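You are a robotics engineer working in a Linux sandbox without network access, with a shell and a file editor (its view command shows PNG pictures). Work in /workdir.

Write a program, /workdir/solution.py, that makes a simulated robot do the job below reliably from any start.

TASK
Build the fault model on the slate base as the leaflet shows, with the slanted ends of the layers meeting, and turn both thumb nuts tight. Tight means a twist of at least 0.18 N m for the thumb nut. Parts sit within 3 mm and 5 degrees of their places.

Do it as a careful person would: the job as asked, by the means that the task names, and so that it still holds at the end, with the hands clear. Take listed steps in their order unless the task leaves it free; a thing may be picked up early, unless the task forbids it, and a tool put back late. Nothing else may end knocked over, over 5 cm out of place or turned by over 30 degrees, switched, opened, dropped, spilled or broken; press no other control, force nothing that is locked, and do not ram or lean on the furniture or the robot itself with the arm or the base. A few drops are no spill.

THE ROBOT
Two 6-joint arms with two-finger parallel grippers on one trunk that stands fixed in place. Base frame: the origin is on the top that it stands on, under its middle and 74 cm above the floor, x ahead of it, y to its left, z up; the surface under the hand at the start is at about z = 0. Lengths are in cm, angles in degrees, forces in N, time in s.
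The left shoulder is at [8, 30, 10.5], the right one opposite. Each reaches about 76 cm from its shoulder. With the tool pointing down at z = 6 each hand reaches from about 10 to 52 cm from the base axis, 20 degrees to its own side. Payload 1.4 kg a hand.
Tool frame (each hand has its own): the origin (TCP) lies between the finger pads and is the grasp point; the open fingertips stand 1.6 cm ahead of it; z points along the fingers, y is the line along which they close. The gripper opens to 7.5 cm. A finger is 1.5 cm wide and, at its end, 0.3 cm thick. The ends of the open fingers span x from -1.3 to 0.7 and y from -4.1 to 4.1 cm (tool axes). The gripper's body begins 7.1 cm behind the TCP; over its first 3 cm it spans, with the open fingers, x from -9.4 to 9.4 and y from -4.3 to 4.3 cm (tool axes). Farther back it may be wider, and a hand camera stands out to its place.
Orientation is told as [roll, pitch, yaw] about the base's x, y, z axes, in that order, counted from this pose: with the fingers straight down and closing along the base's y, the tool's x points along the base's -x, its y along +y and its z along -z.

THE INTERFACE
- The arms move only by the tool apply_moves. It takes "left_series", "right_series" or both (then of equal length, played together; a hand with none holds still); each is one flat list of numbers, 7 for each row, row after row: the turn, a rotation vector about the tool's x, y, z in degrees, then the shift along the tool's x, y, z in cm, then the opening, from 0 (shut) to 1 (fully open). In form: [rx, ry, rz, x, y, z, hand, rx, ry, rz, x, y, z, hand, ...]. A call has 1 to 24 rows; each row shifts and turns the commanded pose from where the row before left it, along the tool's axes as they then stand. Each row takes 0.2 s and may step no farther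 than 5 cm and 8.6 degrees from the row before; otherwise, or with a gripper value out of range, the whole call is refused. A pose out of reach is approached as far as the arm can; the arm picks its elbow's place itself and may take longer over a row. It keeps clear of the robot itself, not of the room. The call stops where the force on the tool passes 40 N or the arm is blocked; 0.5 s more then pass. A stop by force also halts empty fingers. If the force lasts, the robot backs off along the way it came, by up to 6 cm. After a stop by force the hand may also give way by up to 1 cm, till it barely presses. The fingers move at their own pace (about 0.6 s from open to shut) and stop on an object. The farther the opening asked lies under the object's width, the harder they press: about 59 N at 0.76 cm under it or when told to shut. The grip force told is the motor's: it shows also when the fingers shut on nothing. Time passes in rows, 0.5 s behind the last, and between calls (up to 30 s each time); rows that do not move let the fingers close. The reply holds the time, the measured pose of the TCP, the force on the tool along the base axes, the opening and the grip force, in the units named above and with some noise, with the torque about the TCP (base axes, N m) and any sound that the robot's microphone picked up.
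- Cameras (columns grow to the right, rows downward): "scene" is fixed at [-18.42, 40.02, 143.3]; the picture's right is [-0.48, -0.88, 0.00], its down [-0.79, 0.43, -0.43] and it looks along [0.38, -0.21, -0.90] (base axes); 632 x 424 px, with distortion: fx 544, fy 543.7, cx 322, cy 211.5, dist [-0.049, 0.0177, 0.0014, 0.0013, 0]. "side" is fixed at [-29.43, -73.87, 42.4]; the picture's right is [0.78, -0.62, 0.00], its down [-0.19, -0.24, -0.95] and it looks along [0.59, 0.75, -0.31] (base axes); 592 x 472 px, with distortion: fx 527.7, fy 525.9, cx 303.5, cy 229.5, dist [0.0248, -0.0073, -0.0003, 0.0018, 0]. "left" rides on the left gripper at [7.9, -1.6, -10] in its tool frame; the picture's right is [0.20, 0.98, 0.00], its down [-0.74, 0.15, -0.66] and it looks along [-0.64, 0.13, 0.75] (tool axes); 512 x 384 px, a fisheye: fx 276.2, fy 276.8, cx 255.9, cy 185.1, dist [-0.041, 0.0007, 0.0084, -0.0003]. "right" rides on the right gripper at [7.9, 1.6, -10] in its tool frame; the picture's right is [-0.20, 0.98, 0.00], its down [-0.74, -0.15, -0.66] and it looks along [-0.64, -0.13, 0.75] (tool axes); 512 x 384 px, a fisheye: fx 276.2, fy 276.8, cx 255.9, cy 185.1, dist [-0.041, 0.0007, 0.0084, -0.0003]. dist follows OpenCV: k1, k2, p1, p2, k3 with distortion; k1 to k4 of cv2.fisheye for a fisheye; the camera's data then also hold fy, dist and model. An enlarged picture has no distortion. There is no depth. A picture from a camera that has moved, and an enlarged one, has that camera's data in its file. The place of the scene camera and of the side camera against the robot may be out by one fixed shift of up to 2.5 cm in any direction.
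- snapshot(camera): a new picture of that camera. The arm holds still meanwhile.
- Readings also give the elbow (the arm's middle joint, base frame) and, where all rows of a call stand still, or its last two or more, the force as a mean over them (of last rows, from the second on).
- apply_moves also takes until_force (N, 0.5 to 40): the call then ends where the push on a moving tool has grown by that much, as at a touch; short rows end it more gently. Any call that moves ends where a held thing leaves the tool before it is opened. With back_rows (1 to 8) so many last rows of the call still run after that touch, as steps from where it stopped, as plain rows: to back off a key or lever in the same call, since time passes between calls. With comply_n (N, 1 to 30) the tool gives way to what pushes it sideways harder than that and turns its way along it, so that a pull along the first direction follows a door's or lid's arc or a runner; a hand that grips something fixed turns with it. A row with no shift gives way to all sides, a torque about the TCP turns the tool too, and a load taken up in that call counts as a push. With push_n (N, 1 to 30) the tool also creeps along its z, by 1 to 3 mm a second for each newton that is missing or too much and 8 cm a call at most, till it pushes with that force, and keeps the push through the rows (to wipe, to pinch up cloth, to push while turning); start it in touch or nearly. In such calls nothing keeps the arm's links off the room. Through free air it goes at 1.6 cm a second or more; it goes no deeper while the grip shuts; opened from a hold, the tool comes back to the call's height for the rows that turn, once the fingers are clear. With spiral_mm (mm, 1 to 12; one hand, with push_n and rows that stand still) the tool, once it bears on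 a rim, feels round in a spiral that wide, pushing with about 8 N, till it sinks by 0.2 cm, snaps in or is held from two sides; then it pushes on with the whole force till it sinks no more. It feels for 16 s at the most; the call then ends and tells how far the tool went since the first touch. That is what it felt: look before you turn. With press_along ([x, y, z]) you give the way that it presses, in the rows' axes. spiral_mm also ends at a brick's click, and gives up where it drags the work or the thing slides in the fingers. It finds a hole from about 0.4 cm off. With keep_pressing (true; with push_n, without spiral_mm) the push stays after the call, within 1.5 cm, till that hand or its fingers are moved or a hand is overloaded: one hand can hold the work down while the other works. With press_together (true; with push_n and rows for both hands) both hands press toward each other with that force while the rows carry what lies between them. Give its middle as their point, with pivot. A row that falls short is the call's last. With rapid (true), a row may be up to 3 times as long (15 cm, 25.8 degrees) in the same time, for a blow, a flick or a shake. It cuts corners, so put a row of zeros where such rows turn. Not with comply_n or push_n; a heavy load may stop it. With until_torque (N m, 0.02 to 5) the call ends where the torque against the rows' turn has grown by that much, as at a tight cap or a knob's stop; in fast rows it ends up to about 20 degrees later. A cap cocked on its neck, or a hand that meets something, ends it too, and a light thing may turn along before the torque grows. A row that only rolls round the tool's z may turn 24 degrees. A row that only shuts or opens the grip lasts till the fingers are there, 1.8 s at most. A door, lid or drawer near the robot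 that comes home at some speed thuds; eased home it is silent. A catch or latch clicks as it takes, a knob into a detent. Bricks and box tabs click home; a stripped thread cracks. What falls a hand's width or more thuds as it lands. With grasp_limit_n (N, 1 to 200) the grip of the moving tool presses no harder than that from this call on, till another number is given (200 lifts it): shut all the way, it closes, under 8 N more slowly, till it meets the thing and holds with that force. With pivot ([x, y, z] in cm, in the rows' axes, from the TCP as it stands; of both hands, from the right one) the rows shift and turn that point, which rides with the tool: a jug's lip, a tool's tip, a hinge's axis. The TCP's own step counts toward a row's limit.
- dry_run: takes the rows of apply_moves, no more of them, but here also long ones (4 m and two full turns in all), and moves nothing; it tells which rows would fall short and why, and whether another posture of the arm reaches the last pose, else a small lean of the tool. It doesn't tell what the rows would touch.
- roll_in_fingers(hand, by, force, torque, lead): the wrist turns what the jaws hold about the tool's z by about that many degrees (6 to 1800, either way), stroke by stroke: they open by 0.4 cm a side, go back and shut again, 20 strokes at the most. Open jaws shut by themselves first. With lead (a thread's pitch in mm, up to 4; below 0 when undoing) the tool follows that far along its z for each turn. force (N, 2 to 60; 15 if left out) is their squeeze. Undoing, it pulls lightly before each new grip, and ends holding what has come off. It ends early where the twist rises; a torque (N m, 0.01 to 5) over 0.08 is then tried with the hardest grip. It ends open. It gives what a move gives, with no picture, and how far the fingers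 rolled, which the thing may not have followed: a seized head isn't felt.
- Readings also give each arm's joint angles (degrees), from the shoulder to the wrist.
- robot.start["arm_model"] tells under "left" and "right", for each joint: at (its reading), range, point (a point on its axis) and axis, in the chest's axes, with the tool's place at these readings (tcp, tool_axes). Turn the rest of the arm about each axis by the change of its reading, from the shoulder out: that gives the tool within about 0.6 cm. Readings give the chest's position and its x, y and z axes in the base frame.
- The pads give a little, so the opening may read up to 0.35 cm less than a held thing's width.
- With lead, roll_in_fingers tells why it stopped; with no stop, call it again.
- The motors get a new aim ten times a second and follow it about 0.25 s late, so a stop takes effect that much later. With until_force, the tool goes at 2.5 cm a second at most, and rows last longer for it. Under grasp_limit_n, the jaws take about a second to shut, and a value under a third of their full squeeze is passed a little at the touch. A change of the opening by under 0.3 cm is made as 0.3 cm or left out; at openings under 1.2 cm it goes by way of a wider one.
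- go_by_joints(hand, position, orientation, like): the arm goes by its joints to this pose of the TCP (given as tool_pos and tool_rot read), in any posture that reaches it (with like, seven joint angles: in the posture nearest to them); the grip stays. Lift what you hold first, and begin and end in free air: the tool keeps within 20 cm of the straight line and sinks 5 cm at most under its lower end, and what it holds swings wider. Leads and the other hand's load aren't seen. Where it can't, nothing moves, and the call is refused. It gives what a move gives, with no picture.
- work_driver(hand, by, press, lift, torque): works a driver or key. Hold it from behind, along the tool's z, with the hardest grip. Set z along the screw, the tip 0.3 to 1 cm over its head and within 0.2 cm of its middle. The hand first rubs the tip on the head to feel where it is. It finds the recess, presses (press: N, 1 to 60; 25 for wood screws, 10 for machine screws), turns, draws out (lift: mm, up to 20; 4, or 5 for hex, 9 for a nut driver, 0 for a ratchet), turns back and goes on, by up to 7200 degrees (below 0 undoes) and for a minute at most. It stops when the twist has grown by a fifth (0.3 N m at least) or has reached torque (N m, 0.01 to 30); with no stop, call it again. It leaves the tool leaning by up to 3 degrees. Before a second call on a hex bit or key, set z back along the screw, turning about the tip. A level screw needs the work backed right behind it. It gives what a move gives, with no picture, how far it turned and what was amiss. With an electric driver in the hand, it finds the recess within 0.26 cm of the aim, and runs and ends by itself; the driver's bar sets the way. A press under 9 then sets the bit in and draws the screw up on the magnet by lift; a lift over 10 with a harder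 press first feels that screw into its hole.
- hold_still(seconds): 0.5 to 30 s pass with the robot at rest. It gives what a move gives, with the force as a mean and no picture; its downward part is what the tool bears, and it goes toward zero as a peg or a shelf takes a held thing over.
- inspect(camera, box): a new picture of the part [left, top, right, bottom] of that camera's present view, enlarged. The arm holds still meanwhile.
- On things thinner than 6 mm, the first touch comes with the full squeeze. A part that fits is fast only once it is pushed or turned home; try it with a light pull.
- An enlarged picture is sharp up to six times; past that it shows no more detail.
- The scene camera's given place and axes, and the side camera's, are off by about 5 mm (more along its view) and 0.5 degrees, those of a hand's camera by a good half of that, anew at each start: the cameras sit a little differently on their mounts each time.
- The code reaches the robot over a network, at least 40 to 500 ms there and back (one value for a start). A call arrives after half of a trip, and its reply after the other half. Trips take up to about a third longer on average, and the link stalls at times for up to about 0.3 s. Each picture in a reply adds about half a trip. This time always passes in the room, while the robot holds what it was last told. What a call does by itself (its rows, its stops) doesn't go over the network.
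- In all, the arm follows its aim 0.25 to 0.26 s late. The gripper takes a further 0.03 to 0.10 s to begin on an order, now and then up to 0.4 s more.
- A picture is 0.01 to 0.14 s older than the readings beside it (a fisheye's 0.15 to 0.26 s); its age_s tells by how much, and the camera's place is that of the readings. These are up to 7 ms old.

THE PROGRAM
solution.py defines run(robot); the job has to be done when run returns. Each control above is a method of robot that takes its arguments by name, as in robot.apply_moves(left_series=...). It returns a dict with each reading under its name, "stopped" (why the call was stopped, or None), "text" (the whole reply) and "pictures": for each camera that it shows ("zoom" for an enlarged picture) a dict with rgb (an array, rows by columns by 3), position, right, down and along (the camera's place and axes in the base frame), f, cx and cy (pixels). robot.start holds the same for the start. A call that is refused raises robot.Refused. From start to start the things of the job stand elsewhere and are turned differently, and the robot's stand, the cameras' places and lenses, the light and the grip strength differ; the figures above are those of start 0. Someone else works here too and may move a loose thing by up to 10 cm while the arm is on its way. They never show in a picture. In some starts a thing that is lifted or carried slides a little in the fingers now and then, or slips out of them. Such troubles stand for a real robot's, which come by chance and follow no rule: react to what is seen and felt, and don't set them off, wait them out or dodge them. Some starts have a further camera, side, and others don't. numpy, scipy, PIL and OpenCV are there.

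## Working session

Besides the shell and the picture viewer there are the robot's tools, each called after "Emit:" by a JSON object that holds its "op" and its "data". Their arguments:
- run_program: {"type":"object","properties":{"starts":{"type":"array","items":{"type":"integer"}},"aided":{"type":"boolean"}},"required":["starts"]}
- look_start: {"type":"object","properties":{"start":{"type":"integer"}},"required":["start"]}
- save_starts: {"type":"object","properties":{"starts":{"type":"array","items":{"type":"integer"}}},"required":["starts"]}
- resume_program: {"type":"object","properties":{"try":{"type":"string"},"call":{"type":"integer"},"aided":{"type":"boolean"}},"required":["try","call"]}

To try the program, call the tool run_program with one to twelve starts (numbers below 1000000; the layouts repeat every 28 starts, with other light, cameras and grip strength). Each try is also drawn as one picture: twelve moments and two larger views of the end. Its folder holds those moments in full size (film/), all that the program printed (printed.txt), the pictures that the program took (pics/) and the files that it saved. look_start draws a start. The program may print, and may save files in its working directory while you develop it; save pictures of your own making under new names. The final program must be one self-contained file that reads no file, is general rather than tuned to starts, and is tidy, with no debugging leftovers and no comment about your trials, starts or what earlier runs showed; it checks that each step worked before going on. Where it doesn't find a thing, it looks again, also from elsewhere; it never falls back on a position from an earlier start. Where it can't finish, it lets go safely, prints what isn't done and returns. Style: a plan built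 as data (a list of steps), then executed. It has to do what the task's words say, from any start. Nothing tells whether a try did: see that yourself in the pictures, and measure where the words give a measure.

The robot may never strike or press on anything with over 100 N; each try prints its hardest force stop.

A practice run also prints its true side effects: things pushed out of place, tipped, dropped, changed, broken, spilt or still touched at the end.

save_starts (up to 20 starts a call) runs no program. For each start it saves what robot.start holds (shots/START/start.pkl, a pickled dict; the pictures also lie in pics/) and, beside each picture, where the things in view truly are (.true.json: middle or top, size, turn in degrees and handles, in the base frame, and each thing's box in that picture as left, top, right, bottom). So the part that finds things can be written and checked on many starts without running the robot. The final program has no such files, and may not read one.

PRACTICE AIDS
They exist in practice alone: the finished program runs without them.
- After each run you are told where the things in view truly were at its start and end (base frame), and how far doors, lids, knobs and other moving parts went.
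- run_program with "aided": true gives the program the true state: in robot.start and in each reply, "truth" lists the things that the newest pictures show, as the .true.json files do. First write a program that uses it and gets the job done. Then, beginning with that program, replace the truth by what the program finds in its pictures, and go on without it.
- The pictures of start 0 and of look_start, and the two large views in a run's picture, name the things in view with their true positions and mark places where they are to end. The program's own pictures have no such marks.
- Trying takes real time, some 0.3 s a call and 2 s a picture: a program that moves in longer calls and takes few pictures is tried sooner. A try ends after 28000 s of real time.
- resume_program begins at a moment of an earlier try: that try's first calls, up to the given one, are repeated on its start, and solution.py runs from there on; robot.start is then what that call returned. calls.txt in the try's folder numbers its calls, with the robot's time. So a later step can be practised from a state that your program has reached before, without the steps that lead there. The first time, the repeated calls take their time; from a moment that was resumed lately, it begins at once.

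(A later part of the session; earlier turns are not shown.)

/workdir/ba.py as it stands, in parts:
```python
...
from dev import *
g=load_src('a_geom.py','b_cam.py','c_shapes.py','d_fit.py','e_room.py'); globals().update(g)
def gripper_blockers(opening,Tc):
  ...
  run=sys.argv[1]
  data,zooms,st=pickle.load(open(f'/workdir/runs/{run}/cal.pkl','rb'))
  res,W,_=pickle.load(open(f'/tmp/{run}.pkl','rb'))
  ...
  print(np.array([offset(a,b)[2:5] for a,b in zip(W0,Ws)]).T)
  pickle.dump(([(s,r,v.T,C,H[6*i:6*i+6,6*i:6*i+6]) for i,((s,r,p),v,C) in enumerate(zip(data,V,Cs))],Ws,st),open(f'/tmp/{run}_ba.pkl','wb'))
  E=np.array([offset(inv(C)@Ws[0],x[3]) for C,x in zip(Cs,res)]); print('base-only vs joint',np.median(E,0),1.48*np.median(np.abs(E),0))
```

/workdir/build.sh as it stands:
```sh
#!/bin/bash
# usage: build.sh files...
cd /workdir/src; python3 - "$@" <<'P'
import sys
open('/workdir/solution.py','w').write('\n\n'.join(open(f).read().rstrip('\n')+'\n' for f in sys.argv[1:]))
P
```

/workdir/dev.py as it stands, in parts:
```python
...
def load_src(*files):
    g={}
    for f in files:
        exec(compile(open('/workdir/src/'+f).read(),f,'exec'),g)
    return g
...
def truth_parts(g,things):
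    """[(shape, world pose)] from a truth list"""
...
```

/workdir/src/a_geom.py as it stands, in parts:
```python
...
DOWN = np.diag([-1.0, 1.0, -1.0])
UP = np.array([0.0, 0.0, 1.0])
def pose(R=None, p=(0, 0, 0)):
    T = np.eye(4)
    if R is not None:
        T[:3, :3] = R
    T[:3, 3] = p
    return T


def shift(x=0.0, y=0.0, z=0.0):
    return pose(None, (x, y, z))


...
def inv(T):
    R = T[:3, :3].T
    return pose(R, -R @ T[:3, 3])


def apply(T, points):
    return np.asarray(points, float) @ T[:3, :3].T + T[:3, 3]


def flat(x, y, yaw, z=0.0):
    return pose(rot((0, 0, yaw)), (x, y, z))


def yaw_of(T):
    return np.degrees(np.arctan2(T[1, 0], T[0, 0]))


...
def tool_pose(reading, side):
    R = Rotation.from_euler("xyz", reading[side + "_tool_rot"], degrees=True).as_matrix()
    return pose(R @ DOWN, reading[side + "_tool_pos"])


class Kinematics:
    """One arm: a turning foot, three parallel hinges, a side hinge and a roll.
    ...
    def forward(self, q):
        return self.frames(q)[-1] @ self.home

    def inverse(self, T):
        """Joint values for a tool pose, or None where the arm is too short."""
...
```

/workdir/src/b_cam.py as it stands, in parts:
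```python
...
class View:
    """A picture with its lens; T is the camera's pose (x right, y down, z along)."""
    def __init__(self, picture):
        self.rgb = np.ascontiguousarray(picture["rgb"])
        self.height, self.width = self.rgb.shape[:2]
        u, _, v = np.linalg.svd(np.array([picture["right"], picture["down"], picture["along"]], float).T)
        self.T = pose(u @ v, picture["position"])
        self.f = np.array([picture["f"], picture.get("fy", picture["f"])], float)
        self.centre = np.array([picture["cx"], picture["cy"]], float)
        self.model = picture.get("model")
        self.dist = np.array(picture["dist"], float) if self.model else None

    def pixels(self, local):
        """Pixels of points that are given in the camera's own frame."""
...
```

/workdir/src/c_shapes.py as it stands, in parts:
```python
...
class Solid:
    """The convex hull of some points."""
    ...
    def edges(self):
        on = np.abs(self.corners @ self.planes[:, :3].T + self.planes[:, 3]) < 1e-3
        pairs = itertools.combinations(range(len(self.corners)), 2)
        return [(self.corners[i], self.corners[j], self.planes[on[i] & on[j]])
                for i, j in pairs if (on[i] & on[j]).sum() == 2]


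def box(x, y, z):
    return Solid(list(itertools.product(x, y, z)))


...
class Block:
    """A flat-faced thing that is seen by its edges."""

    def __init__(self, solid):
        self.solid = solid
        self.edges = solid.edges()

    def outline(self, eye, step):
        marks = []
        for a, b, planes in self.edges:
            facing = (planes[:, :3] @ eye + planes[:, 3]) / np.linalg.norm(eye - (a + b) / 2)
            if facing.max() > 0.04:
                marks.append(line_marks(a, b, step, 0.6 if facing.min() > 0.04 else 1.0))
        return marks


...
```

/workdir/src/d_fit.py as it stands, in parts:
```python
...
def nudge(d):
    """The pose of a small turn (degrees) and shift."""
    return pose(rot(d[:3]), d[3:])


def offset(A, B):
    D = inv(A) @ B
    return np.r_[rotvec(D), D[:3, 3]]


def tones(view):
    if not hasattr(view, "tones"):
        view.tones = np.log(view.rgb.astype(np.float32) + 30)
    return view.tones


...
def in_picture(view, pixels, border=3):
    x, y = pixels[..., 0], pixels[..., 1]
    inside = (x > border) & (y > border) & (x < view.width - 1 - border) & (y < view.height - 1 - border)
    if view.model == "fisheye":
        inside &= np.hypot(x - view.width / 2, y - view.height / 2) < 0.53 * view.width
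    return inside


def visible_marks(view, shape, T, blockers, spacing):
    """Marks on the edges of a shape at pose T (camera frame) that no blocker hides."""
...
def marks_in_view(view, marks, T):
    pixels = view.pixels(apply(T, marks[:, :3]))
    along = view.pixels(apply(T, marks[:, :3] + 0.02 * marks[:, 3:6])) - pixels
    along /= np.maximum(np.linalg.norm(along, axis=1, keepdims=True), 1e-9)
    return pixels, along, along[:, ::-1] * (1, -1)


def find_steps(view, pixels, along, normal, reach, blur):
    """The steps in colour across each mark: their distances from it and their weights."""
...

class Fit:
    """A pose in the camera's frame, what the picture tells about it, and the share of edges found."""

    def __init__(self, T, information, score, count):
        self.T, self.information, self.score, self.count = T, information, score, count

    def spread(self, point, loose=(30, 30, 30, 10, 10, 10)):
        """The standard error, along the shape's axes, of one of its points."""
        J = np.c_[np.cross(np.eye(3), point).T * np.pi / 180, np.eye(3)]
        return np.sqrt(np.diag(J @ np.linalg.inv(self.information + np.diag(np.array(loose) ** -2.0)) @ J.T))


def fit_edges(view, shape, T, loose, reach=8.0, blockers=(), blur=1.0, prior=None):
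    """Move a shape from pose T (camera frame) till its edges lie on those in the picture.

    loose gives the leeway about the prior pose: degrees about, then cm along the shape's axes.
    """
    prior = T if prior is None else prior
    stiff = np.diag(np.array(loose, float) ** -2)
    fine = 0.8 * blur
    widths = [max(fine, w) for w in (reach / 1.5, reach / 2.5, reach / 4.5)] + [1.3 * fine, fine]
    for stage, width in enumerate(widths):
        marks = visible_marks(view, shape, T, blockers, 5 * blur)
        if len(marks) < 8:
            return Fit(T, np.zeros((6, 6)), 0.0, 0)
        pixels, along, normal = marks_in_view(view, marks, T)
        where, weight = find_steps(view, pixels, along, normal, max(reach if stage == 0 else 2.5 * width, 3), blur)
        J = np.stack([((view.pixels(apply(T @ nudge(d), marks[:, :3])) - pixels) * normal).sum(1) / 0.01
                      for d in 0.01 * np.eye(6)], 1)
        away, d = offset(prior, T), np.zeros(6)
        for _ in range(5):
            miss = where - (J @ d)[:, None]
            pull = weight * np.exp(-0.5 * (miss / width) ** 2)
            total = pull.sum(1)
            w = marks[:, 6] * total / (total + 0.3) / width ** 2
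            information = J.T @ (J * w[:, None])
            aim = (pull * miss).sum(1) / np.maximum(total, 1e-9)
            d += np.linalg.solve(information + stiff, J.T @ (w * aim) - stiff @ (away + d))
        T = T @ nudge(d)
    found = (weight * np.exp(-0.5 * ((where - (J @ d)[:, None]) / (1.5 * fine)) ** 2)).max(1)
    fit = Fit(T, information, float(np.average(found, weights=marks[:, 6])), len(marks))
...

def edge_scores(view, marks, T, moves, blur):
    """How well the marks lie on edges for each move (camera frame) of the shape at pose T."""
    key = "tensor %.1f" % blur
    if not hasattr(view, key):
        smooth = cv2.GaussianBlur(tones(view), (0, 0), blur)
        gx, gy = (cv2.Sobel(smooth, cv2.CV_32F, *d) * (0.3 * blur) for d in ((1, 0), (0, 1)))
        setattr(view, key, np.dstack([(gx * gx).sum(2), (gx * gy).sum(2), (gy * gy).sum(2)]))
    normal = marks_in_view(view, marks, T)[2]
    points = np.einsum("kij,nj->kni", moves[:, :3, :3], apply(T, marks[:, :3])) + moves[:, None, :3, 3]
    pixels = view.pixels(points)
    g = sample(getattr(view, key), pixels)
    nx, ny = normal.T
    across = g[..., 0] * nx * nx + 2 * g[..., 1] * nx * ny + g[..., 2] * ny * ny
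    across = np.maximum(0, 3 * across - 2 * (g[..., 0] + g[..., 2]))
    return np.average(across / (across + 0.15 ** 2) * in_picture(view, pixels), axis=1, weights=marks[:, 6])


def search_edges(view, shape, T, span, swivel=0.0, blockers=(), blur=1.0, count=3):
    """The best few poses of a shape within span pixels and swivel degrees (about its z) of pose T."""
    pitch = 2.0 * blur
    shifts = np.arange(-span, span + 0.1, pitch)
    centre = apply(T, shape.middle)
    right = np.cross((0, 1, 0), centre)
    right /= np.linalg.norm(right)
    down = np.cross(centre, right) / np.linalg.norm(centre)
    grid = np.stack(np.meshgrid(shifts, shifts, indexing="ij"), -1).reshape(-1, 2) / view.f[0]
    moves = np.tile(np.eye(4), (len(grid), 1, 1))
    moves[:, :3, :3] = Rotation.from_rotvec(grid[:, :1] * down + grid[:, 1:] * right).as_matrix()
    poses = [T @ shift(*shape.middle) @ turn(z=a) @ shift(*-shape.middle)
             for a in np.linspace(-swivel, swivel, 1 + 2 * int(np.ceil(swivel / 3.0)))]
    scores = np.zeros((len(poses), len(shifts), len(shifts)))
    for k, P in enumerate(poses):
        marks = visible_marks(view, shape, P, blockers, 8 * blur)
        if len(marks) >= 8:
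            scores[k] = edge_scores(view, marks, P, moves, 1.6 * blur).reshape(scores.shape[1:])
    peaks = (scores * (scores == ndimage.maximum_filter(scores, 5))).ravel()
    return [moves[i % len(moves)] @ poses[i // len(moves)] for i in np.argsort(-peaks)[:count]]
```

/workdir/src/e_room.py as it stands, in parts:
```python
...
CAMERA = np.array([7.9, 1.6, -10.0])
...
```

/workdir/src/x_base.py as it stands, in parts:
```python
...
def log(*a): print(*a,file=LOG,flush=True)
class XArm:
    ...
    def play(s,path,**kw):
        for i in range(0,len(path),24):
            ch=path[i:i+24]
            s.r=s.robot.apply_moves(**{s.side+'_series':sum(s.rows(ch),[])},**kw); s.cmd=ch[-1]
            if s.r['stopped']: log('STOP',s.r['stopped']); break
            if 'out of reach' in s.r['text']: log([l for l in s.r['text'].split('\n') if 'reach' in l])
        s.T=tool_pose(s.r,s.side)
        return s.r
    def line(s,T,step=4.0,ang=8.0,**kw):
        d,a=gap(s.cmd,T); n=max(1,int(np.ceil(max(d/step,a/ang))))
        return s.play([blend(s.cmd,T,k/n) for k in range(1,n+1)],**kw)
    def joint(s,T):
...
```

```bash
cd /workdir && cat src/x_exp3.py; ls runs/007_start19 runs/007_start19/film | head -40; cat runs/007_start19/calls.txt | head -10; python3 -c "
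import pickle
s=pickle.load(open('shots/1/start.pkl','rb'))
print(s.keys()); print(s['text'][:1500]); print(s['pictures'].keys()); print({k:(v if k!='rgb' else v.shape) for k,v in s['pictures']['scene'].items()})
"; cat shots/1/pics/000_scene.true.json | head -c 1800
```

```text
def run(robot):
    rng=np.random.default_rng(1)
    arms={s:XArm(robot,s) for s in('left','right')}
    th=robot.start['truth']
    get=lambda n:[flat(*t['centre'][:2],t['yaw']) for t in th if t['name']==n][0]
    B,LF=get('slate base'),get('leaflet')
    obst=[(Base().solid,B),(RODS_SOLID,B),(LEAFLET_SOLID,LF),(box((-12,4),(-6,6),(0,90)),np.eye(4))]
    def clear(a,q):
        b=np.vstack([moved(a.K.forward(q),hand_balls(7.5)),link_balls(a.K,q)[3:]])
        c=min((s.height(apply(inv(T),b[:,:3]))-b[:,3]).min() for s,T in obst)
        return min(c,(b[:,2]-b[:,3]).min()-2.4)
    data=[]
    park={'left':pose(rot((0,0,60))@DOWN,(18,52,14)),'right':pose(rot((0,0,-60))@DOWN,(18,-52,14))}
    for s in arms: arms[s].joint(park[s]@shift(z=-2)@turn(y=-10))
    sc=View(robot.snapshot(camera='scene')['pictures']['scene'])
    zooms=[]
    for t in th:
        if t['name']=='leaflet': continue
        try: zooms.append((t,zoom_at(robot,'scene',sc,t['centre'],90 if 'base' in t['name'] else 50)['pictures']['zoom']))
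        except robot.Refused as e: log(e)
    for s,a in arms.items():
        n=0
        for _ in range(200000):
            if n>=40: break
            q=np.array([rng.uniform(-80,80),rng.uniform(-30,70),rng.uniform(-55,50),rng.uniform(-70,-4),rng.uniform(-40,40),rng.uniform(-110,110)])
            T=a.K.forward(q)
            if not(5<T[2,3]<24) or T[2,2]>-0.7 or T[0,3]<12 or abs(T[1,3])>50: continue
            C=apply(T,(7.9,0,-10)); al=T[:3,:3]@np.array([-0.35,0,0.94]); d=B[:3,3]-C
            if np.linalg.norm(d)>42 or d@al/np.linalg.norm(d)<0.88: continue
            q0=a.K.inverse(a.cmd)
            if min(clear(a,q0+(q-q0)*t) for t in np.linspace(0,1,15))<2.5: continue
            a.joint(T); r=robot.hold_still(seconds=0.5)
            p=robot.snapshot(camera=s)['pictures'][s]
            data.append((s,{k:v for k,v in r.items() if k not in('pictures','truth')},p)); n+=1
        q0=a.K.inverse(a.cmd); q=a.K.inverse(park[s])
        up=q0.copy(); up[1]-=15; up[2]-=15; up[3]-=10
        a.joint(a.K.forward(up)); q[1:]=up[1:]; a.joint(a.K.forward(q))
    pickle.dump((data,zooms,{k:v for k,v in robot.start.items() if k!='pictures'}),open('cal.pkl','wb'))
runs/007_start19:
cal.pkl
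calls.txt
film
film.png
log.txt
pics
printed.txt
solution.py

runs/007_start19/film:
00_0s.png
01_18s.png
02_41s.png
03_60s.png
04_78s.png
05_96s.png
06_127s.png
07_153s.png
08_180s.png
09_216s.png
10_271s.png
11_304s.png
1 2.4 s apply_moves
2 4.8 s apply_moves
3 4.8 s snapshot
4 5.0 s inspect
5 5.1 s inspect
6 5.2 s inspect
7 5.3 s inspect
8 5.4 s inspect
9 5.5 s inspect
10 5.6 s inspect
dict_keys(['stopped', 'text', 'time_s', 'left_tool_pos', 'left_tool_rot', 'left_force', 'left_wrist_torque', 'left_opening', 'left_gripper_force', 'left_joint angles', 'left_elbow', 'right_tool_pos', 'right_tool_rot', 'right_force', 'right_wrist_torque', 'right_opening', 'right_gripper_force', 'right_joint angles', 'right_elbow', 'chest position', 'chest axes', 'pictures', 'arm_model'])
time_s: 0.0
left_tool_pos: [39.75, 29.62, 12.41]
left_tool_rot: [-0.2, 0.7, -0.1]
left_force: [0.3, -0.6, 0.8]
left_wrist_torque: [0.01, 0.01, -0.01]
left_opening: 7.49
left_gripper_force: 0.0
left_joint angles: [0.5, 25.3, 0.0, 73.8, 81.5, 89.8, 0.4]
left_elbow: [19.29, 29.91, 34.41]
right_tool_pos: [30.39, -29.66, 12.51]
right_tool_rot: [0.3, 1.1, 0.1]
right_force: [0.2, 0.2, 0.4]
right_wrist_torque: [0.03, 0.01, -0.01]
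right_opening: 7.49
right_gripper_force: 0.0
right_joint angles: [0.5, 4.4, 0.0, 100.1, 76.5, 89.7, 0.4]
right_elbow: [9.99, -30.0, 36.8]
chest position: [-0.0, 0.0, 10.5]
chest axes: [[1.0, 0.0, 0.0], [0.0, 1.0, 0.0], [0.0, 0.0, 1.0]]
dict_keys(['scene', 'right', 'left', 'side'])
{'position': array([  0.98, -28.5 , 116.51]), 'right': array([ 0.1048, -0.9945,  0.    ]), 'down': array([-0.9722, -0.1024, -0.2105]), 'along': array([ 0.2094,  0.0221, -0.9776]), 'f': 470.1, 'cx': 322.0, 'cy': 211.5, 'fy': 469.9, 'dist': array([-0.049 ,  0.0177,  0.0014,  0.0013,  0.    ]), 'model': 'radial', 'age_s': 0.09, 'rgb': (424, 632, 3)}
{"time_s": 0.0, "things": [{"name": "slate base", "centre": [39.1, -17.5, 6.7], "size": [27.0, 12.0, 13.4], "yaw": -90.0, "tilt": 0, "foot_top_z": [0.0, 13.4], "box": [236, 131, 326, 186]}, {"name": "pink layer", "centre": [19.0, -14.1, 1.2], "size": [12.8, 4.6, 2.4], "yaw": 122.0, "tilt": 0, "foot_top_z": [0.0, 2.4], "box": [242, 215, 297, 255]}, {"name": "red layer", "centre": [18.9, -28.4, 0.8], "size": [11.7, 4.6, 1.6], "yaw": -164.0, "tilt": 0, "foot_top_z": [0.0, 1.6], "box": [325, 235, 336, 243]}, {"name": "black layer", "centre": [43.7, 25.3, 0.7], "size": [10.9, 4.6, 1.3], "yaw": 101.0, "tilt": 0, "foot_top_z": [0.0, 1.3], "box": [114, 116, 155, 138]}, {"name": "blue layer", "centre": [24.0, -39.1, 0.8], "size": [10.3, 4.6, 1.6], "yaw": -104.0, "tilt": 0, "foot_top_z": [0.0, 1.6], "box": [356, 211, 394, 243]}, {"name": "cream layer", "centre": [22.5, 10.1, 1.0], "size": [9.6, 4.6, 2.0], "yaw": -150.0, "tilt": 0, "foot_top_z": [0.0, 2.0], "box": [159, 190, 191, 232]}, {"name": "green layer", "centre": [22.7, -68.9, 0.7], "size": [8.6, 4.6, 1.3], "yaw": -65.0, "tilt": 0, "foot_top_z": [0.0, 1.3], "box": [472, 231, 510, 259]}, {"name": "red layer",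 "centre": [20.4, -56.1, 0.8], "size": [8.8, 4.6, 1.6], "yaw": -69.0, "tilt": 0, "foot_top_z": [0.0, 1.6], "box": [421, 235, 460, 262]}, {"name": "black layer", "centre": [26.9, 21.8, 0.7], "size": [9.4, 4.6, 1.3], "yaw": 74.0, "tilt": 0, "foot_top_z": [0.0, 1.3], "box": [113, 174, 153, 204]}, {"name": "blue layer", "centre": [53.6, -50.2, 0.8], "size": [10.1, 4.6, 1.6], "yaw": -108.0, "tilt": 0, "foot_top_z": [0.0, 1.6], "box": [403, 105, 446, 136]}, {"name": "cream layer", "centre": [52.2, 11.8, 1.0], "size": [11.1, 4.6, 2.0], "yaw": -116.0, "tilt": 0, "foot_top_z": [0.0, 2.0], "box": [166, 82, 212, 120]}, {"name": "ye
```

View /workdir/start0/pics/000_scene.png

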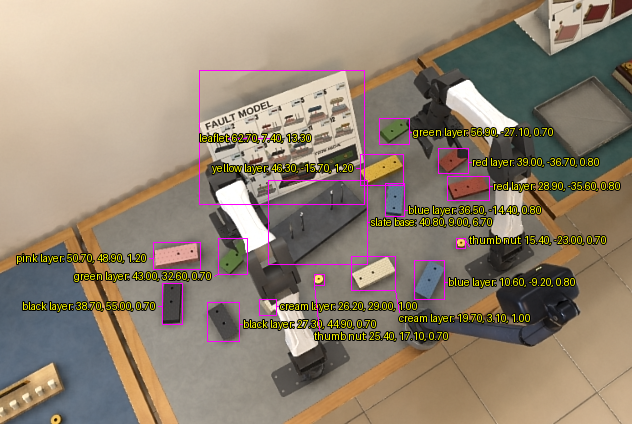

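View /workdir/start0/pics/000_side.png

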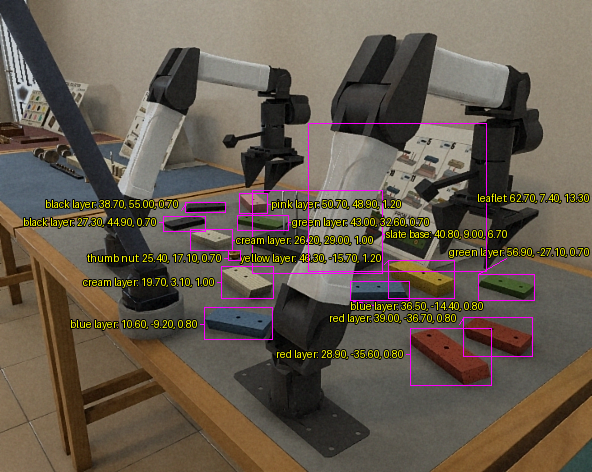

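```bash
cd /workdir && python3 - <<'P'
import re
s=open('src/d_fit.py').read()
s=s.replace('''def tones(view):''','''def adjoint(T):
    """Carries a small turn and shift out of frame T."""
    R, A = T[:3, :3], np.zeros((6, 6))
    A[:3, :3] = A[3:, 3:] = R
    A[3:, :3] = np.cross(np.eye(3), T[:3, 3]) @ R * (np.pi / 180)
    return A


def leeway(*deviations):
    """The covariance of independent turns about, and shifts along, a frame's axes."""
    return np.diag(np.square(deviations))


def tones(view):''')
a=s.index('class Fit:'); b=s.index('def edge_scores')
s=s[:a]+'''class Fit:
    """A pose in the camera's frame, what the picture tells about it, and the share of edges found.

    T respects the prior pose; free is where the picture alone would put it.
    """

    def __init__(self, T, free=None, information=None, score=0.0, count=0):
        self.T, self.free, self.information, self.score, self.count = T, free, information, score, count


def fit_edges(view, shape, T, prior, covariance, reach, blockers, blur):
    """Move a shape from pose T (camera frame) till its edges lie on those in the picture."""
    stiff = np.linalg.inv(covariance)
    fine = 0.8 * blur
    widths = [max(fine, w) for w in (reach / 1.5, reach / 2.5, reach / 4.5)] + [1.3 * fine, fine]
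    for stage, width in enumerate(widths):
        marks = visible_marks(view, shape, T, blockers, 5 * blur)
        if len(marks) < 8:
            return Fit(T)
        pixels, along, normal = marks_in_view(view, marks, T)
        where, weight = find_steps(view, pixels, along, normal, max(reach if stage == 0 else 2.5 * width, 3), blur)
        J = np.stack([((view.pixels(apply(T @ nudge(d), marks[:, :3])) - pixels) * normal).sum(1) / 0.01
                      for d in 0.01 * np.eye(6)], 1)
        away, d = offset(prior, T), np.zeros(6)
        for _ in range(5):
            miss = where - (J @ d)[:, None]
            pull = weight * np.exp(-0.5 * (miss / width) ** 2)
            total = pull.sum(1)
            w = marks[:, 6] * total / (total + 0.3) / width ** 2
            information = J.T @ (J * w[:, None])
            aim = (pull * miss).sum(1) / np.maximum(total, 1e-9)
            d += np.linalg.solve(information + stiff, J.T @ (w * aim) - stiff @ (away + d))
        T = T @ nudge(d)
    found = (weight * np.exp(-0.5 * ((where - (J @ d)[:, None]) / (1.5 * fine)) ** 2)).max(1)
    free = T @ nudge(np.linalg.solve(information + leeway(*[0.3] * 3, *[1.0] * 3), stiff @ (away + d)))
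    fit = Fit(T, free, information, float(np.average(found, weights=marks[:, 6])), len(marks))
    fit.marks, fit.found = marks, found  # dev
    return fit


'''+s[b:]
s=s.replace('def search_edges(view, shape, T, span, swivel=0.0, blockers=(), blur=1.0, count=3):','def search_edges(view, shape, T, span, swivel, blockers, blur, count=3):')
s+='''

def locate(view, shape, T, covariance, blockers=()):
    """The best fit of a shape that is expected at pose T (camera frame) with the given covariance."""
    centre = apply(T, shape.middle)
    across = np.eye(3) - np.outer(centre, centre) / (centre @ centre)
    J = across @ T[:3, :3] @ adjoint(shift(*-shape.middle))[3:]
    scale = view.f[0] / np.linalg.norm(centre)
    span = 2.5 * scale * math.sqrt(np.linalg.eigvalsh(J @ covariance @ J.T)[-1])
    swivel = min(2.0 * math.sqrt(covariance[2, 2]), 15.0) if shape.has_ends else 0.0
    blur = view.blur
    starts = [T]
    if span > 7 * blur or swivel > 3:
        starts += search_edges(view, shape, T, span, swivel, blockers, max(1.5 * blur, span / 24))
    reach = np.clip(span, 5 * blur, 9 * blur)
    return max((fit_edges(view, shape, S, T, covariance, reach, blockers, blur) for S in starts),
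               key=lambda fit: fit.score)
'''
open('src/d_fit.py','w').write(s)
s=open('src/b_cam.py').read()
s=s.replace('''        self.dist = np.array(picture["dist"], float) if self.model else None
''','''        self.dist = np.array(picture["dist"], float) if self.model else None
        self.blur = 1.0 if self.model else 1.3
''')
open('src/b_cam.py','w').write(s)
s=open('src/c_shapes.py').read()
s=s.replace('''    """A flat-faced thing that is seen by its edges."""
''','''    """A flat-faced thing that is seen by its edges."""

    has_ends = True
''')
open('src/c_shapes.py','w').write(s)
P
cat > src/f_calib.py <<'P'
# ---------------------------------------------------------------- what is not known exactly
# The cameras' places, the arms' true joint angles and the places of the things are estimated
# together from all sightings. The table's top is z = 0.


class Estimate:
    """All unknown numbers, their first guesses, and the sightings that bear on them."""

    def __init__(self):
        self.value, self.guess, self.deviation = np.zeros(0), np.zeros(0), np.zeros(0)
        self.covariance = np.zeros((0, 0))
        self.sightings = []

    def add(self, guess, deviation):
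        index = len(self.value) + np.arange(len(guess))
        self.value, self.guess = np.r_[self.value, guess], np.r_[self.guess, guess]
        self.deviation = np.r_[self.deviation, deviation]
        self.covariance = np.pad(self.covariance, (0, len(guess)))
        self.covariance[index, index] = np.square(deviation)
        return index

    @staticmethod
    def predict(eye, spot):
        """A spot's pose in a camera's frame, and how it depends on which unknowns."""
        (C, by_eye), (W, by_spot) = eye.model(), spot.model()
        return inv(C) @ W, adjoint(inv(W)) @ np.c_[-by_eye, by_spot], np.r_[eye.index, spot.index]

    def expect(self, eye, spot):
        T, J, index = self.predict(eye, spot)
        return T, J @ self.covariance[np.ix_(index, index)] @ J.T + eye.jitter(T)

    def record(self, eye, spot, fit):
        information = np.linalg.solve(3 * np.eye(6) + fit.information @ eye.jitter(fit.T), fit.information)
        self.sightings.append((eye, spot, fit.free, (information + information.T) / 2))

    def solve(self, fresh=1):
        """Update all unknowns; sightings that disagree count less, the fresh ones only after a first round."""
        for stage in range(6):
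            H = np.diag(self.deviation ** -2.0)
            b = H @ (self.guess - self.value)
            for n, (eye, spot, seen, information) in enumerate(self.sightings):
                T, J, index = self.predict(eye, spot)
                miss = offset(seen, T)
                trusted = stage == 0 and n >= len(self.sightings) - fresh
                JW = J.T @ information / (1.0 if trusted else 1 + miss @ information @ miss / 12)
                H[np.ix_(index, index)] += JW @ J
                b[index] -= JW @ miss
            self.covariance = np.linalg.inv(H)
            step = self.covariance @ b
            self.value += step
            if stage and np.abs(step).max() < 0.03:
                break


class Spot:
    """Where a thing rests, for as long as nobody moves it."""

    def __init__(self, estimate, T, slack, swivel):
        self.estimate = estimate
        self.index = estimate.add((T[0, 3], T[1, 3], yaw_of(T)), (slack, slack, swivel))
        self.rest = inv(flat(*estimate.value[self.index])) @ T

    def model(self):
        x, y, yaw = self.estimate.value[self.index]
        return flat(x, y, yaw) @ self.rest, adjoint(shift(x, y))[:, [3, 4, 2]]


def about(point, d):
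    return shift(*point) @ nudge(d) @ shift(*-point)


class FixedEye:
    """The true pose of a picture from a fixed camera."""

    DEVIATION = (0.4, 0.4, 0.4, 1.4, 1.4, 1.4)

    def __init__(self, estimate, index, read):
        self.estimate, self.index, self.read = estimate, index, read

    def model(self):
        T = about(self.read[:3, 3], self.estimate.value[self.index]) @ self.read
        return T, adjoint(shift(*T[:3, 3]))

    @staticmethod
    def jitter(T):
        return leeway(0.15, 0.15, 0.15, 0.04, 0.04, 0.04)


class ArmModel:
    """How an arm truly stands at given motor angles: offsets, play, sag under its weight, foot, camera mount."""

    MASSES = np.array([1.3, 1.0, 0.45, 0.4, 0.7])
    GRIPPER_CENTRE = (-3.5, 0.0, -9.0)
    GIVE = (-0.13, 0.03, 0.05, 0.45, 0.65, 1.0)
    DEVIATION = np.r_[(0.7, 1.0, 1.5, 3.0, 3.0, 3.0), (0.06, 0.04, 0.05, 0.25, 0.35, 0.6),
                      (0.7, 1.0, 0.3, 0.8, 0.8, 0.7), (0.25, 0.25, 0.25, 0.3, 0.3, 0.3)]

    def __init__(self, estimate, kin):
        self.estimate, self.kin = estimate, kin
        self.index = estimate.add(np.r_[np.zeros(6), self.GIVE, np.zeros(12)], self.DEVIATION)

    def errors(self):
        return self.estimate.value[self.index].reshape(4, 6)

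    def stand(self):
        return about(self.kin.foot, self.errors()[2])

    def mount(self):
        return about(CAMERA * (1, 0, 1), self.errors()[3])

    def axes(self, frames):
        frames = np.array(frames)
        return (np.einsum("nij,nj->ni", frames[:, :3, :3], self.kin.AXES),
                np.einsum("nij,nj->ni", frames[:, :3, :3], self.kin.points) + frames[:, :3, 3])

    def loads(self, q, play):
        """What makes each joint give: the way the foot last turned, and gravity's torques in N m."""
        frames = self.kin.frames(q)
        axes, points = self.axes(frames)
        gripper = apply(frames[5] @ self.kin.home, self.GRIPPER_CENTRE)
        centres = np.vstack([(points[1:4] + points[2:5]) / 2, points[4], gripper])
        levers = [self.MASSES[i:] @ (centres[i:] - points[i + 1]) for i in range(5)]
        return np.r_[play, (np.cross(levers, -0.0981 * UP) * axes[1:]).sum(1)]

    def true_joints(self, q, loads):
        offsets, give = self.errors()[:2]
        return q + offsets + give * loads

    def tool(self, q, play):
        return self.stand() @ self.kin.forward(self.true_joints(q, self.loads(q, play)))

    def motor_joints(self, T, play=0.0):
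        """Motor angles that put the tool at a true pose, or None."""
        q = self.kin.inverse(inv(self.stand()) @ T)
        if q is None:
            return None
        offsets, give = self.errors()[:2]
        return q - offsets - give * self.loads(q - offsets, play)


class HandEye:
    """The true pose of a picture from a hand's camera."""

    def __init__(self, arm_model, q, play, read):
        self.arm, self.index, self.q = arm_model, arm_model.index, q
        self.loads = arm_model.loads(q, play)
        self.on_tool = inv(arm_model.kin.forward(q)) @ read

    def model(self):
        arm = self.arm
        stand = arm.stand()
        frames = stand @ np.array(arm.kin.frames(arm.true_joints(self.q, self.loads)))
        axes, points = arm.axes(frames)
        joints = np.c_[axes, np.cross(points, axes) * (np.pi / 180)].T
        tool = frames[5] @ arm.kin.home
        J = np.c_[joints, joints * self.loads, adjoint(shift(*arm.kin.foot)), adjoint(tool @ shift(*CAMERA * (1, 0, 1)))]
        return tool @ arm.mount() @ self.on_tool, J

    @staticmethod
    def jitter(T):
        A = adjoint(inv(T))
        return A @ leeway(0.08, 0.08, 0.08, 0.03, 0.03, 0.03) @ A.T
P
cat > t_cal.py <<'P'
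import sys,time; sys.path.insert(0,'/workdir')
from dev import *
g=load_src('a_geom.py','b_cam.py','c_shapes.py','d_fit.py','e_room.py','f_calib.py'); globals().update(g)
def gripper_blockers(opening,Tc):
    y=opening/2
    out=[]
    for s in(-1,1):
        out.append((Solid([(x,s*(y+t),z) for x,z,th in((0.6,1.6,0.3),(-0.7,1.6,0.3),(0.9,-7,2.3),(-9.4,-7,2.3)) for t in(0,th)]),Tc,0.4))
    out.append((box((-9.4,0.9),(-4.5,4.5),(-20,-6.6)),Tc,0.4))
    return out
run=sys.argv[1]
data,zooms,st=pickle.load(open(f'/workdir/runs/{run}/cal.pkl','rb'))
BA,Ws,_=pickle.load(open(f'/tmp/{run}_ba.pkl','rb'))
parts=truth_parts(g,st['truth'])
E=Estimate(); si=E.add(np.zeros(6),FixedEye.DEVIATION)
M={s:ArmModel(E,Kinematics(st['arm_model'][s],np.array(st['chest position']))) for s in('left','right')}
spots=[Spot(E,W@nudge([0,0,1,.5,.5,0]),3,5) for s,W in parts]
def look(v,eye,ks,bl,thr):
    n=0;out=[]
    for k in ks:
        sh=parts[k][0]; T,C=E.expect(eye,spots[k]); c=apply(T,sh.middle)
        if c[2]<3 or not in_picture(v,v.pixels(c)) or (bl and np.linalg.norm(c)>50): continue
        Ci=inv(eye.model()[0])
        b=bl+[(s2.solid,Ci@spots[j].model()[0],0.1) for j,(s2,W2) in enumerate(parts) if j!=k]
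        f=locate(v,sh,T,2*C,b); out.append((k,round(f.score,2),f.count))
        if f.score>thr and f.count>25:
            E.record(eye,spots[k],f); n+=1
            if k==0: E.solve(); n=0
    if n: E.solve(n)
    return out
t0=time.time()
for t,z in zooms:
    if 'nut' in t['name']: continue
    k=int(np.argmin([np.linalg.norm(apply(W,s.middle)[:2]-t['centre'][:2]) for s,W in parts]))
    v=View(z); print(look(v,FixedEye(E,si,v.T),[k],[],0.7),end='')
print('\nscene',E.value[si],time.time()-t0)
eyes=[];prev={}
for s,r,p in data:
    q=M[s].kin.inverse(tool_pose(r,s)); play=np.sign(q[0]-prev.get(s,60 if s=='left' else -60)); prev[s]=q[0]
    eyes.append(HandEye(M[s],q,play,View(p).T))
def report():
    B=spots[0].model()[0]
    for s in M:
        e=np.array([offset(inv(C)@Ws[0],inv(eye.model()[0])@B) for eye,(s2,r,_,C,H) in zip(eyes,BA) if s2==s])
        e2=np.array([offset(inv(Ws[0])@C,inv(B)@eye.model()[0]) for eye,(s2,r,_,C,H) in zip(eyes,BA) if s2==s])
        print('  ',s,'base err',1.48*np.median(np.abs(e),0),'cam',1.48*np.median(np.abs(e2),0),'mount',M[s].errors()[3],np.sqrt(np.diag(E.covariance))[M[s].index[-3:]])
for n in range(20):
    for i in (n,40+n):
        s,r,p=data[i]; v=View(p); t0=time.time()
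        o=look(v,eyes[i],range(len(parts)),gripper_blockers(7.5,inv(eyes[i].on_tool)@inv(M[s].mount())),0.6)
        if n<3: print(s,o,round(time.time()-t0,2))
    if n in(0,1,2,3,5,9,19): print(n+1,round(time.time()-t0,2)); report()
for s in M: print(M[s].errors())
print(np.array([offset(W,sp.model()[0])[2:5] for sp,(s,W) in zip(spots,parts)]).T)
P
python3 t_cal.py 007_start19; python3 t_cal.py 007_start15
```

```text
[(0, 0.9, 499)][(1, 0.89, 270)][(2, 0.94, 218)][(3, 0.91, 262)][(4, 0.91, 213)][(5, 0.93, 215)][(6, 0.9, 199)][(7, 0.48, 179)][(8, 0.93, 210)][(9, 0.89, 197)][(10, 0.53, 236)][(11, 0.95, 218)][(12, 0.87, 264)]
scene [ 0.06 -0.08  0.04  0.42  0.09 -2.06] 2.8210747241973877
left [(0, 0.88, 307), (6, 0.92, 72), (11, 0.94, 81)] 0.29
right [(0, 0.8, 188), (4, 0.8, 76), (6, 0.85, 72), (7, 0.84, 84), (11, 0.83, 50)] 0.39
1 0.39
   left base err [0.44 0.32 0.62 0.27 0.2  0.65] cam [0.33 0.41 0.72 0.39 0.4  0.44] mount [-0.01 -0.04  0.01  0.15 -0.09  0.  ] [0.29 0.29 0.29]
   right base err [0.34 0.34 0.32 0.3  0.36 0.25] cam [0.26 0.44 0.29 0.32 0.3  0.31] mount [ 0.01  0.02 -0.01 -0.1  -0.05 -0.07] [0.29 0.29 0.29]
left [(0, 0.82, 308), (4, 0.0, 0), (7, 0.89, 98)] 0.2
right [(0, 0.84, 210), (4, 0.0, 0), (6, 0.82, 65), (7, 0.83, 68)] 0.2
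2 0.2
   left base err [0.34 0.2  0.13 0.28 0.15 0.17] cam [0.28 0.24 0.19 0.14 0.36 0.22] mount [ 0.11 -0.02 -0.    0.49 -0.03  0.01] [0.15 0.16 0.27]
   right base err [0.44 0.35 0.11 0.35 0.18 0.11] cam [0.42 0.23 0.32 0.34 0.22 0.17] mount [ 0.08  0.08 -0.06 -0.19  0.25 -0.01] [0.1  0.11 0.28]
left [(0, 0.8, 278), (3, 0.92, 65), (12, 0.91, 91)] 0.21
right [(0, 0.82, 265), (1, 0.83, 83), (6, 0.84, 83), (7, 0.79, 63), (9, 0.81, 64), (10, 0.82, 76)] 0.26
3 0.26
   left base err [0.34 0.23 0.13 0.07 0.14 0.14] cam [0.31 0.2  0.27 0.07 0.18 0.07] mount [ 0.09 -0.03  0.01  0.37 -0.09 -0.12] [0.13 0.14 0.24]
   right base err [0.25 0.28 0.08 0.25 0.24 0.14] cam [0.27 0.22 0.19 0.25 0.19 0.17] mount [ 0.04  0.03 -0.05 -0.22  0.22  0.17] [0.08 0.1  0.21]
4 0.13
   left base err [0.29 0.32 0.1  0.09 0.18 0.15] cam [0.28 0.15 0.27 0.15 0.22 0.09] mount [ 0.17  0.04  0.01  0.42 -0.15 -0.17] [0.13 0.12 0.21]
   right base err [0.36 0.18 0.09 0.08 0.13 0.12] cam [0.27 0.17 0.16 0.18 0.16 0.1 ] mount [ 0.01 -0.05 -0.05 -0.24  0.21  0.2 ] [0.07 0.09 0.19]
6 0.15
   left base err [0.19 0.26 0.13 0.07 0.09 0.11] cam [0.3  0.16 0.18 0.12 0.14 0.07] mount [ 0.09 -0.06  0.01  0.52 -0.09 -0.25] [0.05 0.07 0.1 ]
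   right base err [0.38 0.22 0.12 0.1  0.14 0.18] cam [0.24 0.19 0.21 0.2  0.16 0.11] mount [-0.04 -0.   -0.04 -0.27  0.19  0.22] [0.05 0.08 0.15]
10 0.19
   left base err [0.21 0.25 0.12 0.05 0.07 0.11] cam [0.27 0.18 0.18 0.12 0.13 0.07] mount [ 0.1  -0.08  0.01  0.53 -0.08 -0.27] [0.05 0.07 0.09]
   right base err [0.27 0.19 0.12 0.05 0.07 0.07] cam [0.21 0.18 0.14 0.11 0.11 0.07] mount [-0.02 -0.06 -0.06 -0.25  0.27 -0.19] [0.04 0.07 0.09]
20 0.3
   left base err [0.2  0.13 0.12 0.06 0.05 0.08] cam [0.21 0.15 0.18 0.05 0.1  0.07] mount [-0.05 -0.09  0.    0.51 -0.07 -0.25] [0.03 0.06 0.06]
   right base err [0.27 0.17 0.08 0.03 0.06 0.07] cam [0.2  0.19 0.12 0.09 0.11 0.08] mount [-0.01 -0.04 -0.06 -0.25  0.3  -0.18] [0.03 0.06 0.07]
[[-0.43  0.79 -0.47 -2.33  1.67  0.93]
 [-0.1   0.03  0.06  0.25  0.66  1.23]
 [ 0.18 -1.41 -0.08 -1.12 -0.14 -0.09]
 [-0.05 -0.09  0.    0.51 -0.07 -0.25]]
[[ 0.4   0.2  -0.58  4.35 -1.25  2.21]
 [-0.13  0.01  0.03  0.42  0.76  1.05]
 [-0.28 -0.58  0.07  1.44  0.01 -0.61]
 [-0.01 -0.04 -0.06 -0.25  0.3  -0.18]]
[[-0.21 -0.35  0.15 -0.43 -0.36  0.13 -0.34  0.35  0.17 -0.36 -0.42 -0.27 -0.29]
 [-0.02 -0.04 -0.06 -0.08 -0.17  0.22 -0.02 -0.01 -0.14  0.07 -0.01  0.04  0.04]
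 [-0.17  0.2   0.11 -0.15  0.01  0.01 -0.2  -0.26 -0.07 -0.08 -0.21 -0.11 -0.14]]
[(0, 0.59, 473)][(1, 0.9, 273)][(2, 0.65, 226)][(3, 0.62, 208)][(4, 0.68, 248)][(5, 0.67, 205)][(6, 0.93, 177)][(7, 0.96, 201)][(8, 0.9, 154)][(9, 0.95, 189)][(10, 0.88, 209)][(11, 0.93, 203)][(12, 0.89, 248)]
scene [-0.27  0.7   0.04 -0.23 -0.32 -0.79] 2.7493858337402344
left [(0, 0.8, 186), (1, 0.84, 25), (8, 0.33, 14), (10, 0.89, 70)] 0.42
right [(0, 0.78, 242), (1, 0.93, 11), (7, 0.92, 66)] 0.28
1 0.28
   left base err [0.43 0.61 0.14 0.39 0.48 0.19] cam [0.32 0.4  0.52 0.13 0.35 0.4 ] mount [-0.    0.01  0.03  0.01  0.02 -0.02] [0.29 0.29 0.29]
   right base err [1.4  0.96 0.42 0.39 0.58 0.54] cam [1.25 0.67 1.16 0.48 0.74 0.47] mount [ 0.01  0.01  0.   -0.03  0.03  0.04] [0.29 0.29 0.29]
left [(0, 0.79, 257), (1, 0.88, 122), (4, 0.88, 59), (5, 0.78, 78), (7, 0.89, 33), (10, 0.91, 86)] 0.48
right [(0, 0.8, 202), (1, 0.0, 0), (7, 0.91, 119), (8, 0.0, 0)] 0.08
2 0.08
   left base err [0.28 0.23 0.18 0.39 0.12 0.12] cam [0.27 0.17 0.18 0.28 0.21 0.19] mount [-0.18  0.03  0.03  0.18  0.04 -0.01] [0.14 0.16 0.29]
   right base err [0.96 1.21 0.18 0.25 0.25 0.41] cam [1.03 0.45 0.81 0.26 0.56 0.2 ] mount [ 0.06  0.03  0.01 -0.1   0.01  0.31] [0.28 0.27 0.26]
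left [(0, 0.83, 253), (4, 0.88, 67), (7, 0.9, 50), (9, 0.86, 51)] 0.11
right [(0, 0.87, 157), (2, 0.93, 68), (4, 0.92, 106), (6, 0.0, 0), (7, 0.88, 97), (9, 0.81, 35), (11, 0.8, 40)] 0.37
3 0.37
   left base err [0.26 0.19 0.11 0.27 0.09 0.09] cam [0.27 0.12 0.23 0.24 0.13 0.15] mount [-0.2   0.03  0.02  0.19  0.08 -0.02] [0.12 0.12 0.28]
   right base err [0.97 0.52 0.14 0.18 0.27 0.16] cam [0.73 0.38 0.54 0.17 0.25 0.09] mount [-0.1   0.04 -0.   -0.36  0.07  0.24] [0.14 0.09 0.23]
4 0.15
   left base err [0.2  0.15 0.1  0.12 0.12 0.12] cam [0.21 0.22 0.13 0.13 0.1  0.12] mount [-0.24 -0.03  0.01  0.2   0.16 -0.13] [0.1  0.09 0.25]
   right base err [0.61 0.34 0.13 0.15 0.15 0.16] cam [0.45 0.29 0.37 0.19 0.21 0.07] mount [-0.15  0.21  0.   -0.29  0.04  0.17] [0.08 0.08 0.2 ]
6 0.16
   left base err [0.2  0.14 0.1  0.05 0.08 0.13] cam [0.15 0.18 0.08 0.06 0.08 0.09] mount [-0.13 -0.13  0.01  0.36  0.19 -0.39] [0.05 0.08 0.11]
   right base err [0.25 0.2  0.09 0.08 0.1  0.1 ] cam [0.2  0.16 0.18 0.12 0.09 0.06] mount [-0.19  0.29  0.   -0.34  0.06  0.43] [0.05 0.07 0.13]
10 0.23
   left base err [0.14 0.12 0.09 0.04 0.06 0.05] cam [0.13 0.14 0.11 0.07 0.09 0.07] mount [-0.18 -0.21  0.01  0.37  0.19 -0.39] [0.04 0.07 0.09]
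   right base err [0.18 0.14 0.11 0.04 0.07 0.04] cam [0.16 0.17 0.12 0.06 0.06 0.04] mount [-0.07  0.14 -0.01 -0.35  0.13  0.57] [0.03 0.06 0.08]
20 0.34
   left base err [0.2  0.16 0.1  0.05 0.05 0.05] cam [0.14 0.13 0.1  0.07 0.07 0.08] mount [-0.22 -0.2   0.02  0.35  0.16 -0.35] [0.03 0.06 0.06]
   right base err [0.16 0.14 0.08 0.04 0.08 0.05] cam [0.14 0.12 0.12 0.07 0.06 0.04] mount [-0.12  0.11 -0.01 -0.35  0.13  0.62] [0.02 0.06 0.07]
[[-0.2   0.19 -0.26 -0.11  1.65 -5.67]
 [-0.14  0.04  0.06  0.47  0.76  0.92]
 [ 0.12 -0.75 -0.04 -0.19 -0.24 -0.11]
 [-0.22 -0.2   0.02  0.35  0.16 -0.35]]
[[-0.31  0.44  0.12  1.05  2.12 -1.23]
 [-0.12  0.02  0.03  0.33  0.83  0.97]
 [-0.27 -1.07 -0.06  0.51 -0.12 -0.26]
 [-0.12  0.11 -0.01 -0.35  0.13  0.62]]
[[-0.36  0.41  0.34  0.76 -0.01 -0.21  0.01 -0.26  0.03 -0.27 -0.03  0.06 -0.22]
 [-0.43  0.32 -0.07 -0.13  0.31 -0.28  0.02  0.17  0.29 -0.13  0.43 -0.16 -0.33]
 [-0.09  0.3  -0.25 -0.53  0.15  0.34 -0.3  -0.38 -0.35  0.35  0.33  0.31 -0.46]]
```

```bash
cd /workdir && cat > src/x_exp4.py <<'P'
def run(robot):
    rng=np.random.default_rng(1)
    a=XArm(robot,'right')
    K=a.K
    def rep(tag,r):
        q=K.inverse(tool_pose(r,'right')); c=K.inverse(a.cmd)
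        log(tag,'t',r['time_s'],'q',q,'lead',c-q,'F',np.array(r['right_force']),'stop',r['stopped'])
        return c,q
    rep('start',robot.start)
    r=a.play([a.cmd]*3); rep('zero rows',r); log(r['text'])
    T=pose(DOWN,(30,-35,14))
    r=robot.go_by_joints(hand='right',position=[30,-35,14],orientation=[0,0,0]); a.cmd=T; rep('gbj',r); log(r['text'])
    r=a.play([a.cmd]*3); rep('zero rows',r)
    data=[]
    for q0 in ([-10,10,10,-30,0,0],[-30,45,-20,-25,20,70],[-50,-20,40,-40,-20,-80]):
        q0=np.array(q0,float); r=a.joint(K.forward(q0)); data.append(rep('at',r))
        r=robot.hold_still(seconds=1); rep('hold',r)
        for d in [2,1.8,1.6,1.4,1.2,1.0,.8,.6,.4,.2,-2,-1.8,-1.6,-1.4,-1.2,-1,-.8,-.6,-.4,-.2]:
            r=a.play([K.forward(q0+d)]); data.append(rep('d %.1f'%d,r))
        for k in range(3):
            r=a.play([K.forward(q0+rng.choice([-2,2],6))]*2)
            r=a.play([K.forward(q0+(-1)**i*am) for i,am in enumerate(np.linspace(1.0,0,12))]); rep('dither',r)
    # touch the table with a force stop, then see where the command stands
    z=View(robot.snapshot(camera='right')['pictures']['right'])
    zz=robot.inspect(camera='right',box=[20,20,200,200])['pictures']['zoom']; log('zoom axes',z.T,View(zz).T)
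    sc=View(robot.snapshot(camera='scene')['pictures']['scene'])
    zz=robot.inspect(camera='scene',box=[20,20,200,140])['pictures']['zoom']; log('zoom axes',sc.T,View(zz).T)
    th=robot.start['truth']
    best=max(((x,y) for x in range(22,36,2) for y in range(-55,-30,2)),key=lambda p:min(np.hypot(t['centre'][0]-p[0],t['centre'][1]-p[1])-t['size'][0]/2 for t in th))
    log(best)
    a.grip=0.0
    a.joint(pose(DOWN,(*best,12))); r=a.line(pose(DOWN,(*best,5))); rep('above',r)
    for k in range(12):
        r=a.line(pose(DOWN,(*best,4.5-0.5*k))); log('z',a.cmd[2,3],r['right_tool_pos'],r['right_force'])
        if a.T[2,3]-a.cmd[2,3]>0.9: break
    r=a.line(pose(DOWN,(*best,5))); rep('above',r)
    r=a.line(pose(DOWN,(*best,-3)),step=1,until_force=10); rep('touch',r); log(r['text'])
    a.cmd=a.T
    r=a.play([a.cmd]*3); rep('zero rows',r);  log(r['right_tool_pos'],r['right_force'])
    r=a.line(shift(z=6)@a.cmd); rep('up',r); log(a.cmd[:3,3],r['right_tool_pos'])
    r=a.line(shift(z=-2)@a.cmd); rep('down',r); log(a.cmd[:3,3],r['right_tool_pos'])
    r=a.line(shift(z=18)@a.cmd); rep('too high',r); log(r['text'])
    r=a.line(shift(z=-18)@a.cmd); rep('back',r); log(a.cmd[:3,3],r['right_tool_pos'])
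    pickle.dump(data,open('fr.pkl','wb'))
P
./build.sh a_geom.py b_cam.py x_base.py x_exp4.py
```

```text
(no output)
```

Emit:
{"op": "run_program", "data": {"starts": [1], "aided": true}}

```text
start 1: the program crashed; ended at 86 s after 72 calls; force stops 0; side effects: none; picture: runs/008_start1/film.png
truly, at the start (base frame, cm): slate base middle [39.1, -17.5, 6.7], turned -90.0 degrees; pink layer middle [19.0, -14.1, 1.2], turned 122.0 degrees; red layer middle [18.9, -28.4, 0.8], turned -164.0 degrees; black layer middle [43.7, 25.3, 0.7], turned 101.0 degrees; blue layer middle [24.0, -39.1, 0.8], turned -104.0 degrees; cream layer middle [22.5, 10.1, 1.0], turned -150.0 degrees; green layer middle [22.7, -68.9, 0.7], turned -65.0 degrees; red layer middle [20.4, -56.1, 0.8], turned -69.0 degrees; black layer middle [26.9, 21.8, 0.7], turned 74.0 degrees; blue layer middle [53.6, -50.2, 0.8], turned -108.0 degrees; cream layer middle [52.2, 11.8, 1.0], turned -116.0 degrees; yellow layer middle [40.3, -43.7, 1.2], turned -140.0 degrees; green layer middle [41.9, 8.7, 0.7], turned 106.0 degrees; thumb nut middle [11.5, 11.4, 0.7], turned -3.0 degrees; thumb nut middle [10.1, -6.8, 0.7], turned 109.0 degrees; leaflet middle [62.3, -19.9, 13.3], turned -79.0 degrees
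truly, at the end (base frame, cm): slate base middle [39.1, -17.5, 6.7], turned -90.0 degrees; pink layer middle [19.0, -14.1, 1.2], turned 122.0 degrees; red layer middle [18.9, -28.4, 0.8], turned -164.0 degrees; black layer middle [43.7, 25.3, 0.7], turned 101.0 degrees; blue layer middle [24.0, -39.1, 0.8], turned -104.0 degrees; cream layer middle [22.5, 10.1, 1.0], turned -150.0 degrees; green layer middle [22.7, -68.9, 0.7], turned -65.0 degrees; red layer middle [20.4, -56.1, 0.8], turned -69.0 degrees; black layer middle [26.9, 21.8, 0.7], turned 74.0 degrees; blue layer middle [53.6, -50.2, 0.8], turned -108.0 degrees; cream layer middle [52.2, 11.8, 1.0], turned -116.0 degrees; yellow layer middle [35.5, -45.8, 1.2], turned -140.0 degrees; green layer middle [41.9, 8.7, 0.7], turned 106.0 degrees; thumb nut middle [11.5, 11.4, 0.7], turned -3.0 degrees; thumb nut middle [10.1, -6.8, 0.7], turned 109.0 degrees; plaster spine middle [26.5, 60.6, 3.0], turned -85.0 degrees
Traceback (most recent call last):
  File "solution.py", line 276, in run
    r=a.play([K.forward(q0+d)]); data.append(rep('d %.1f'%d,r))
  File "solution.py", line 233, in play
    s.r=s.robot.apply_moves(**{s.side+'_series':sum(s.rows(ch),[])},**kw); s.cmd=ch[-1]
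        ~~~~~~~~~~~~~~~~~~~^^^^^^^^^^^^^^^^^^^^^^^^^^^^^^^^^^^^^^^^^^^^^^
Refused: row 1 steps farther than a row can; nothing moved
```

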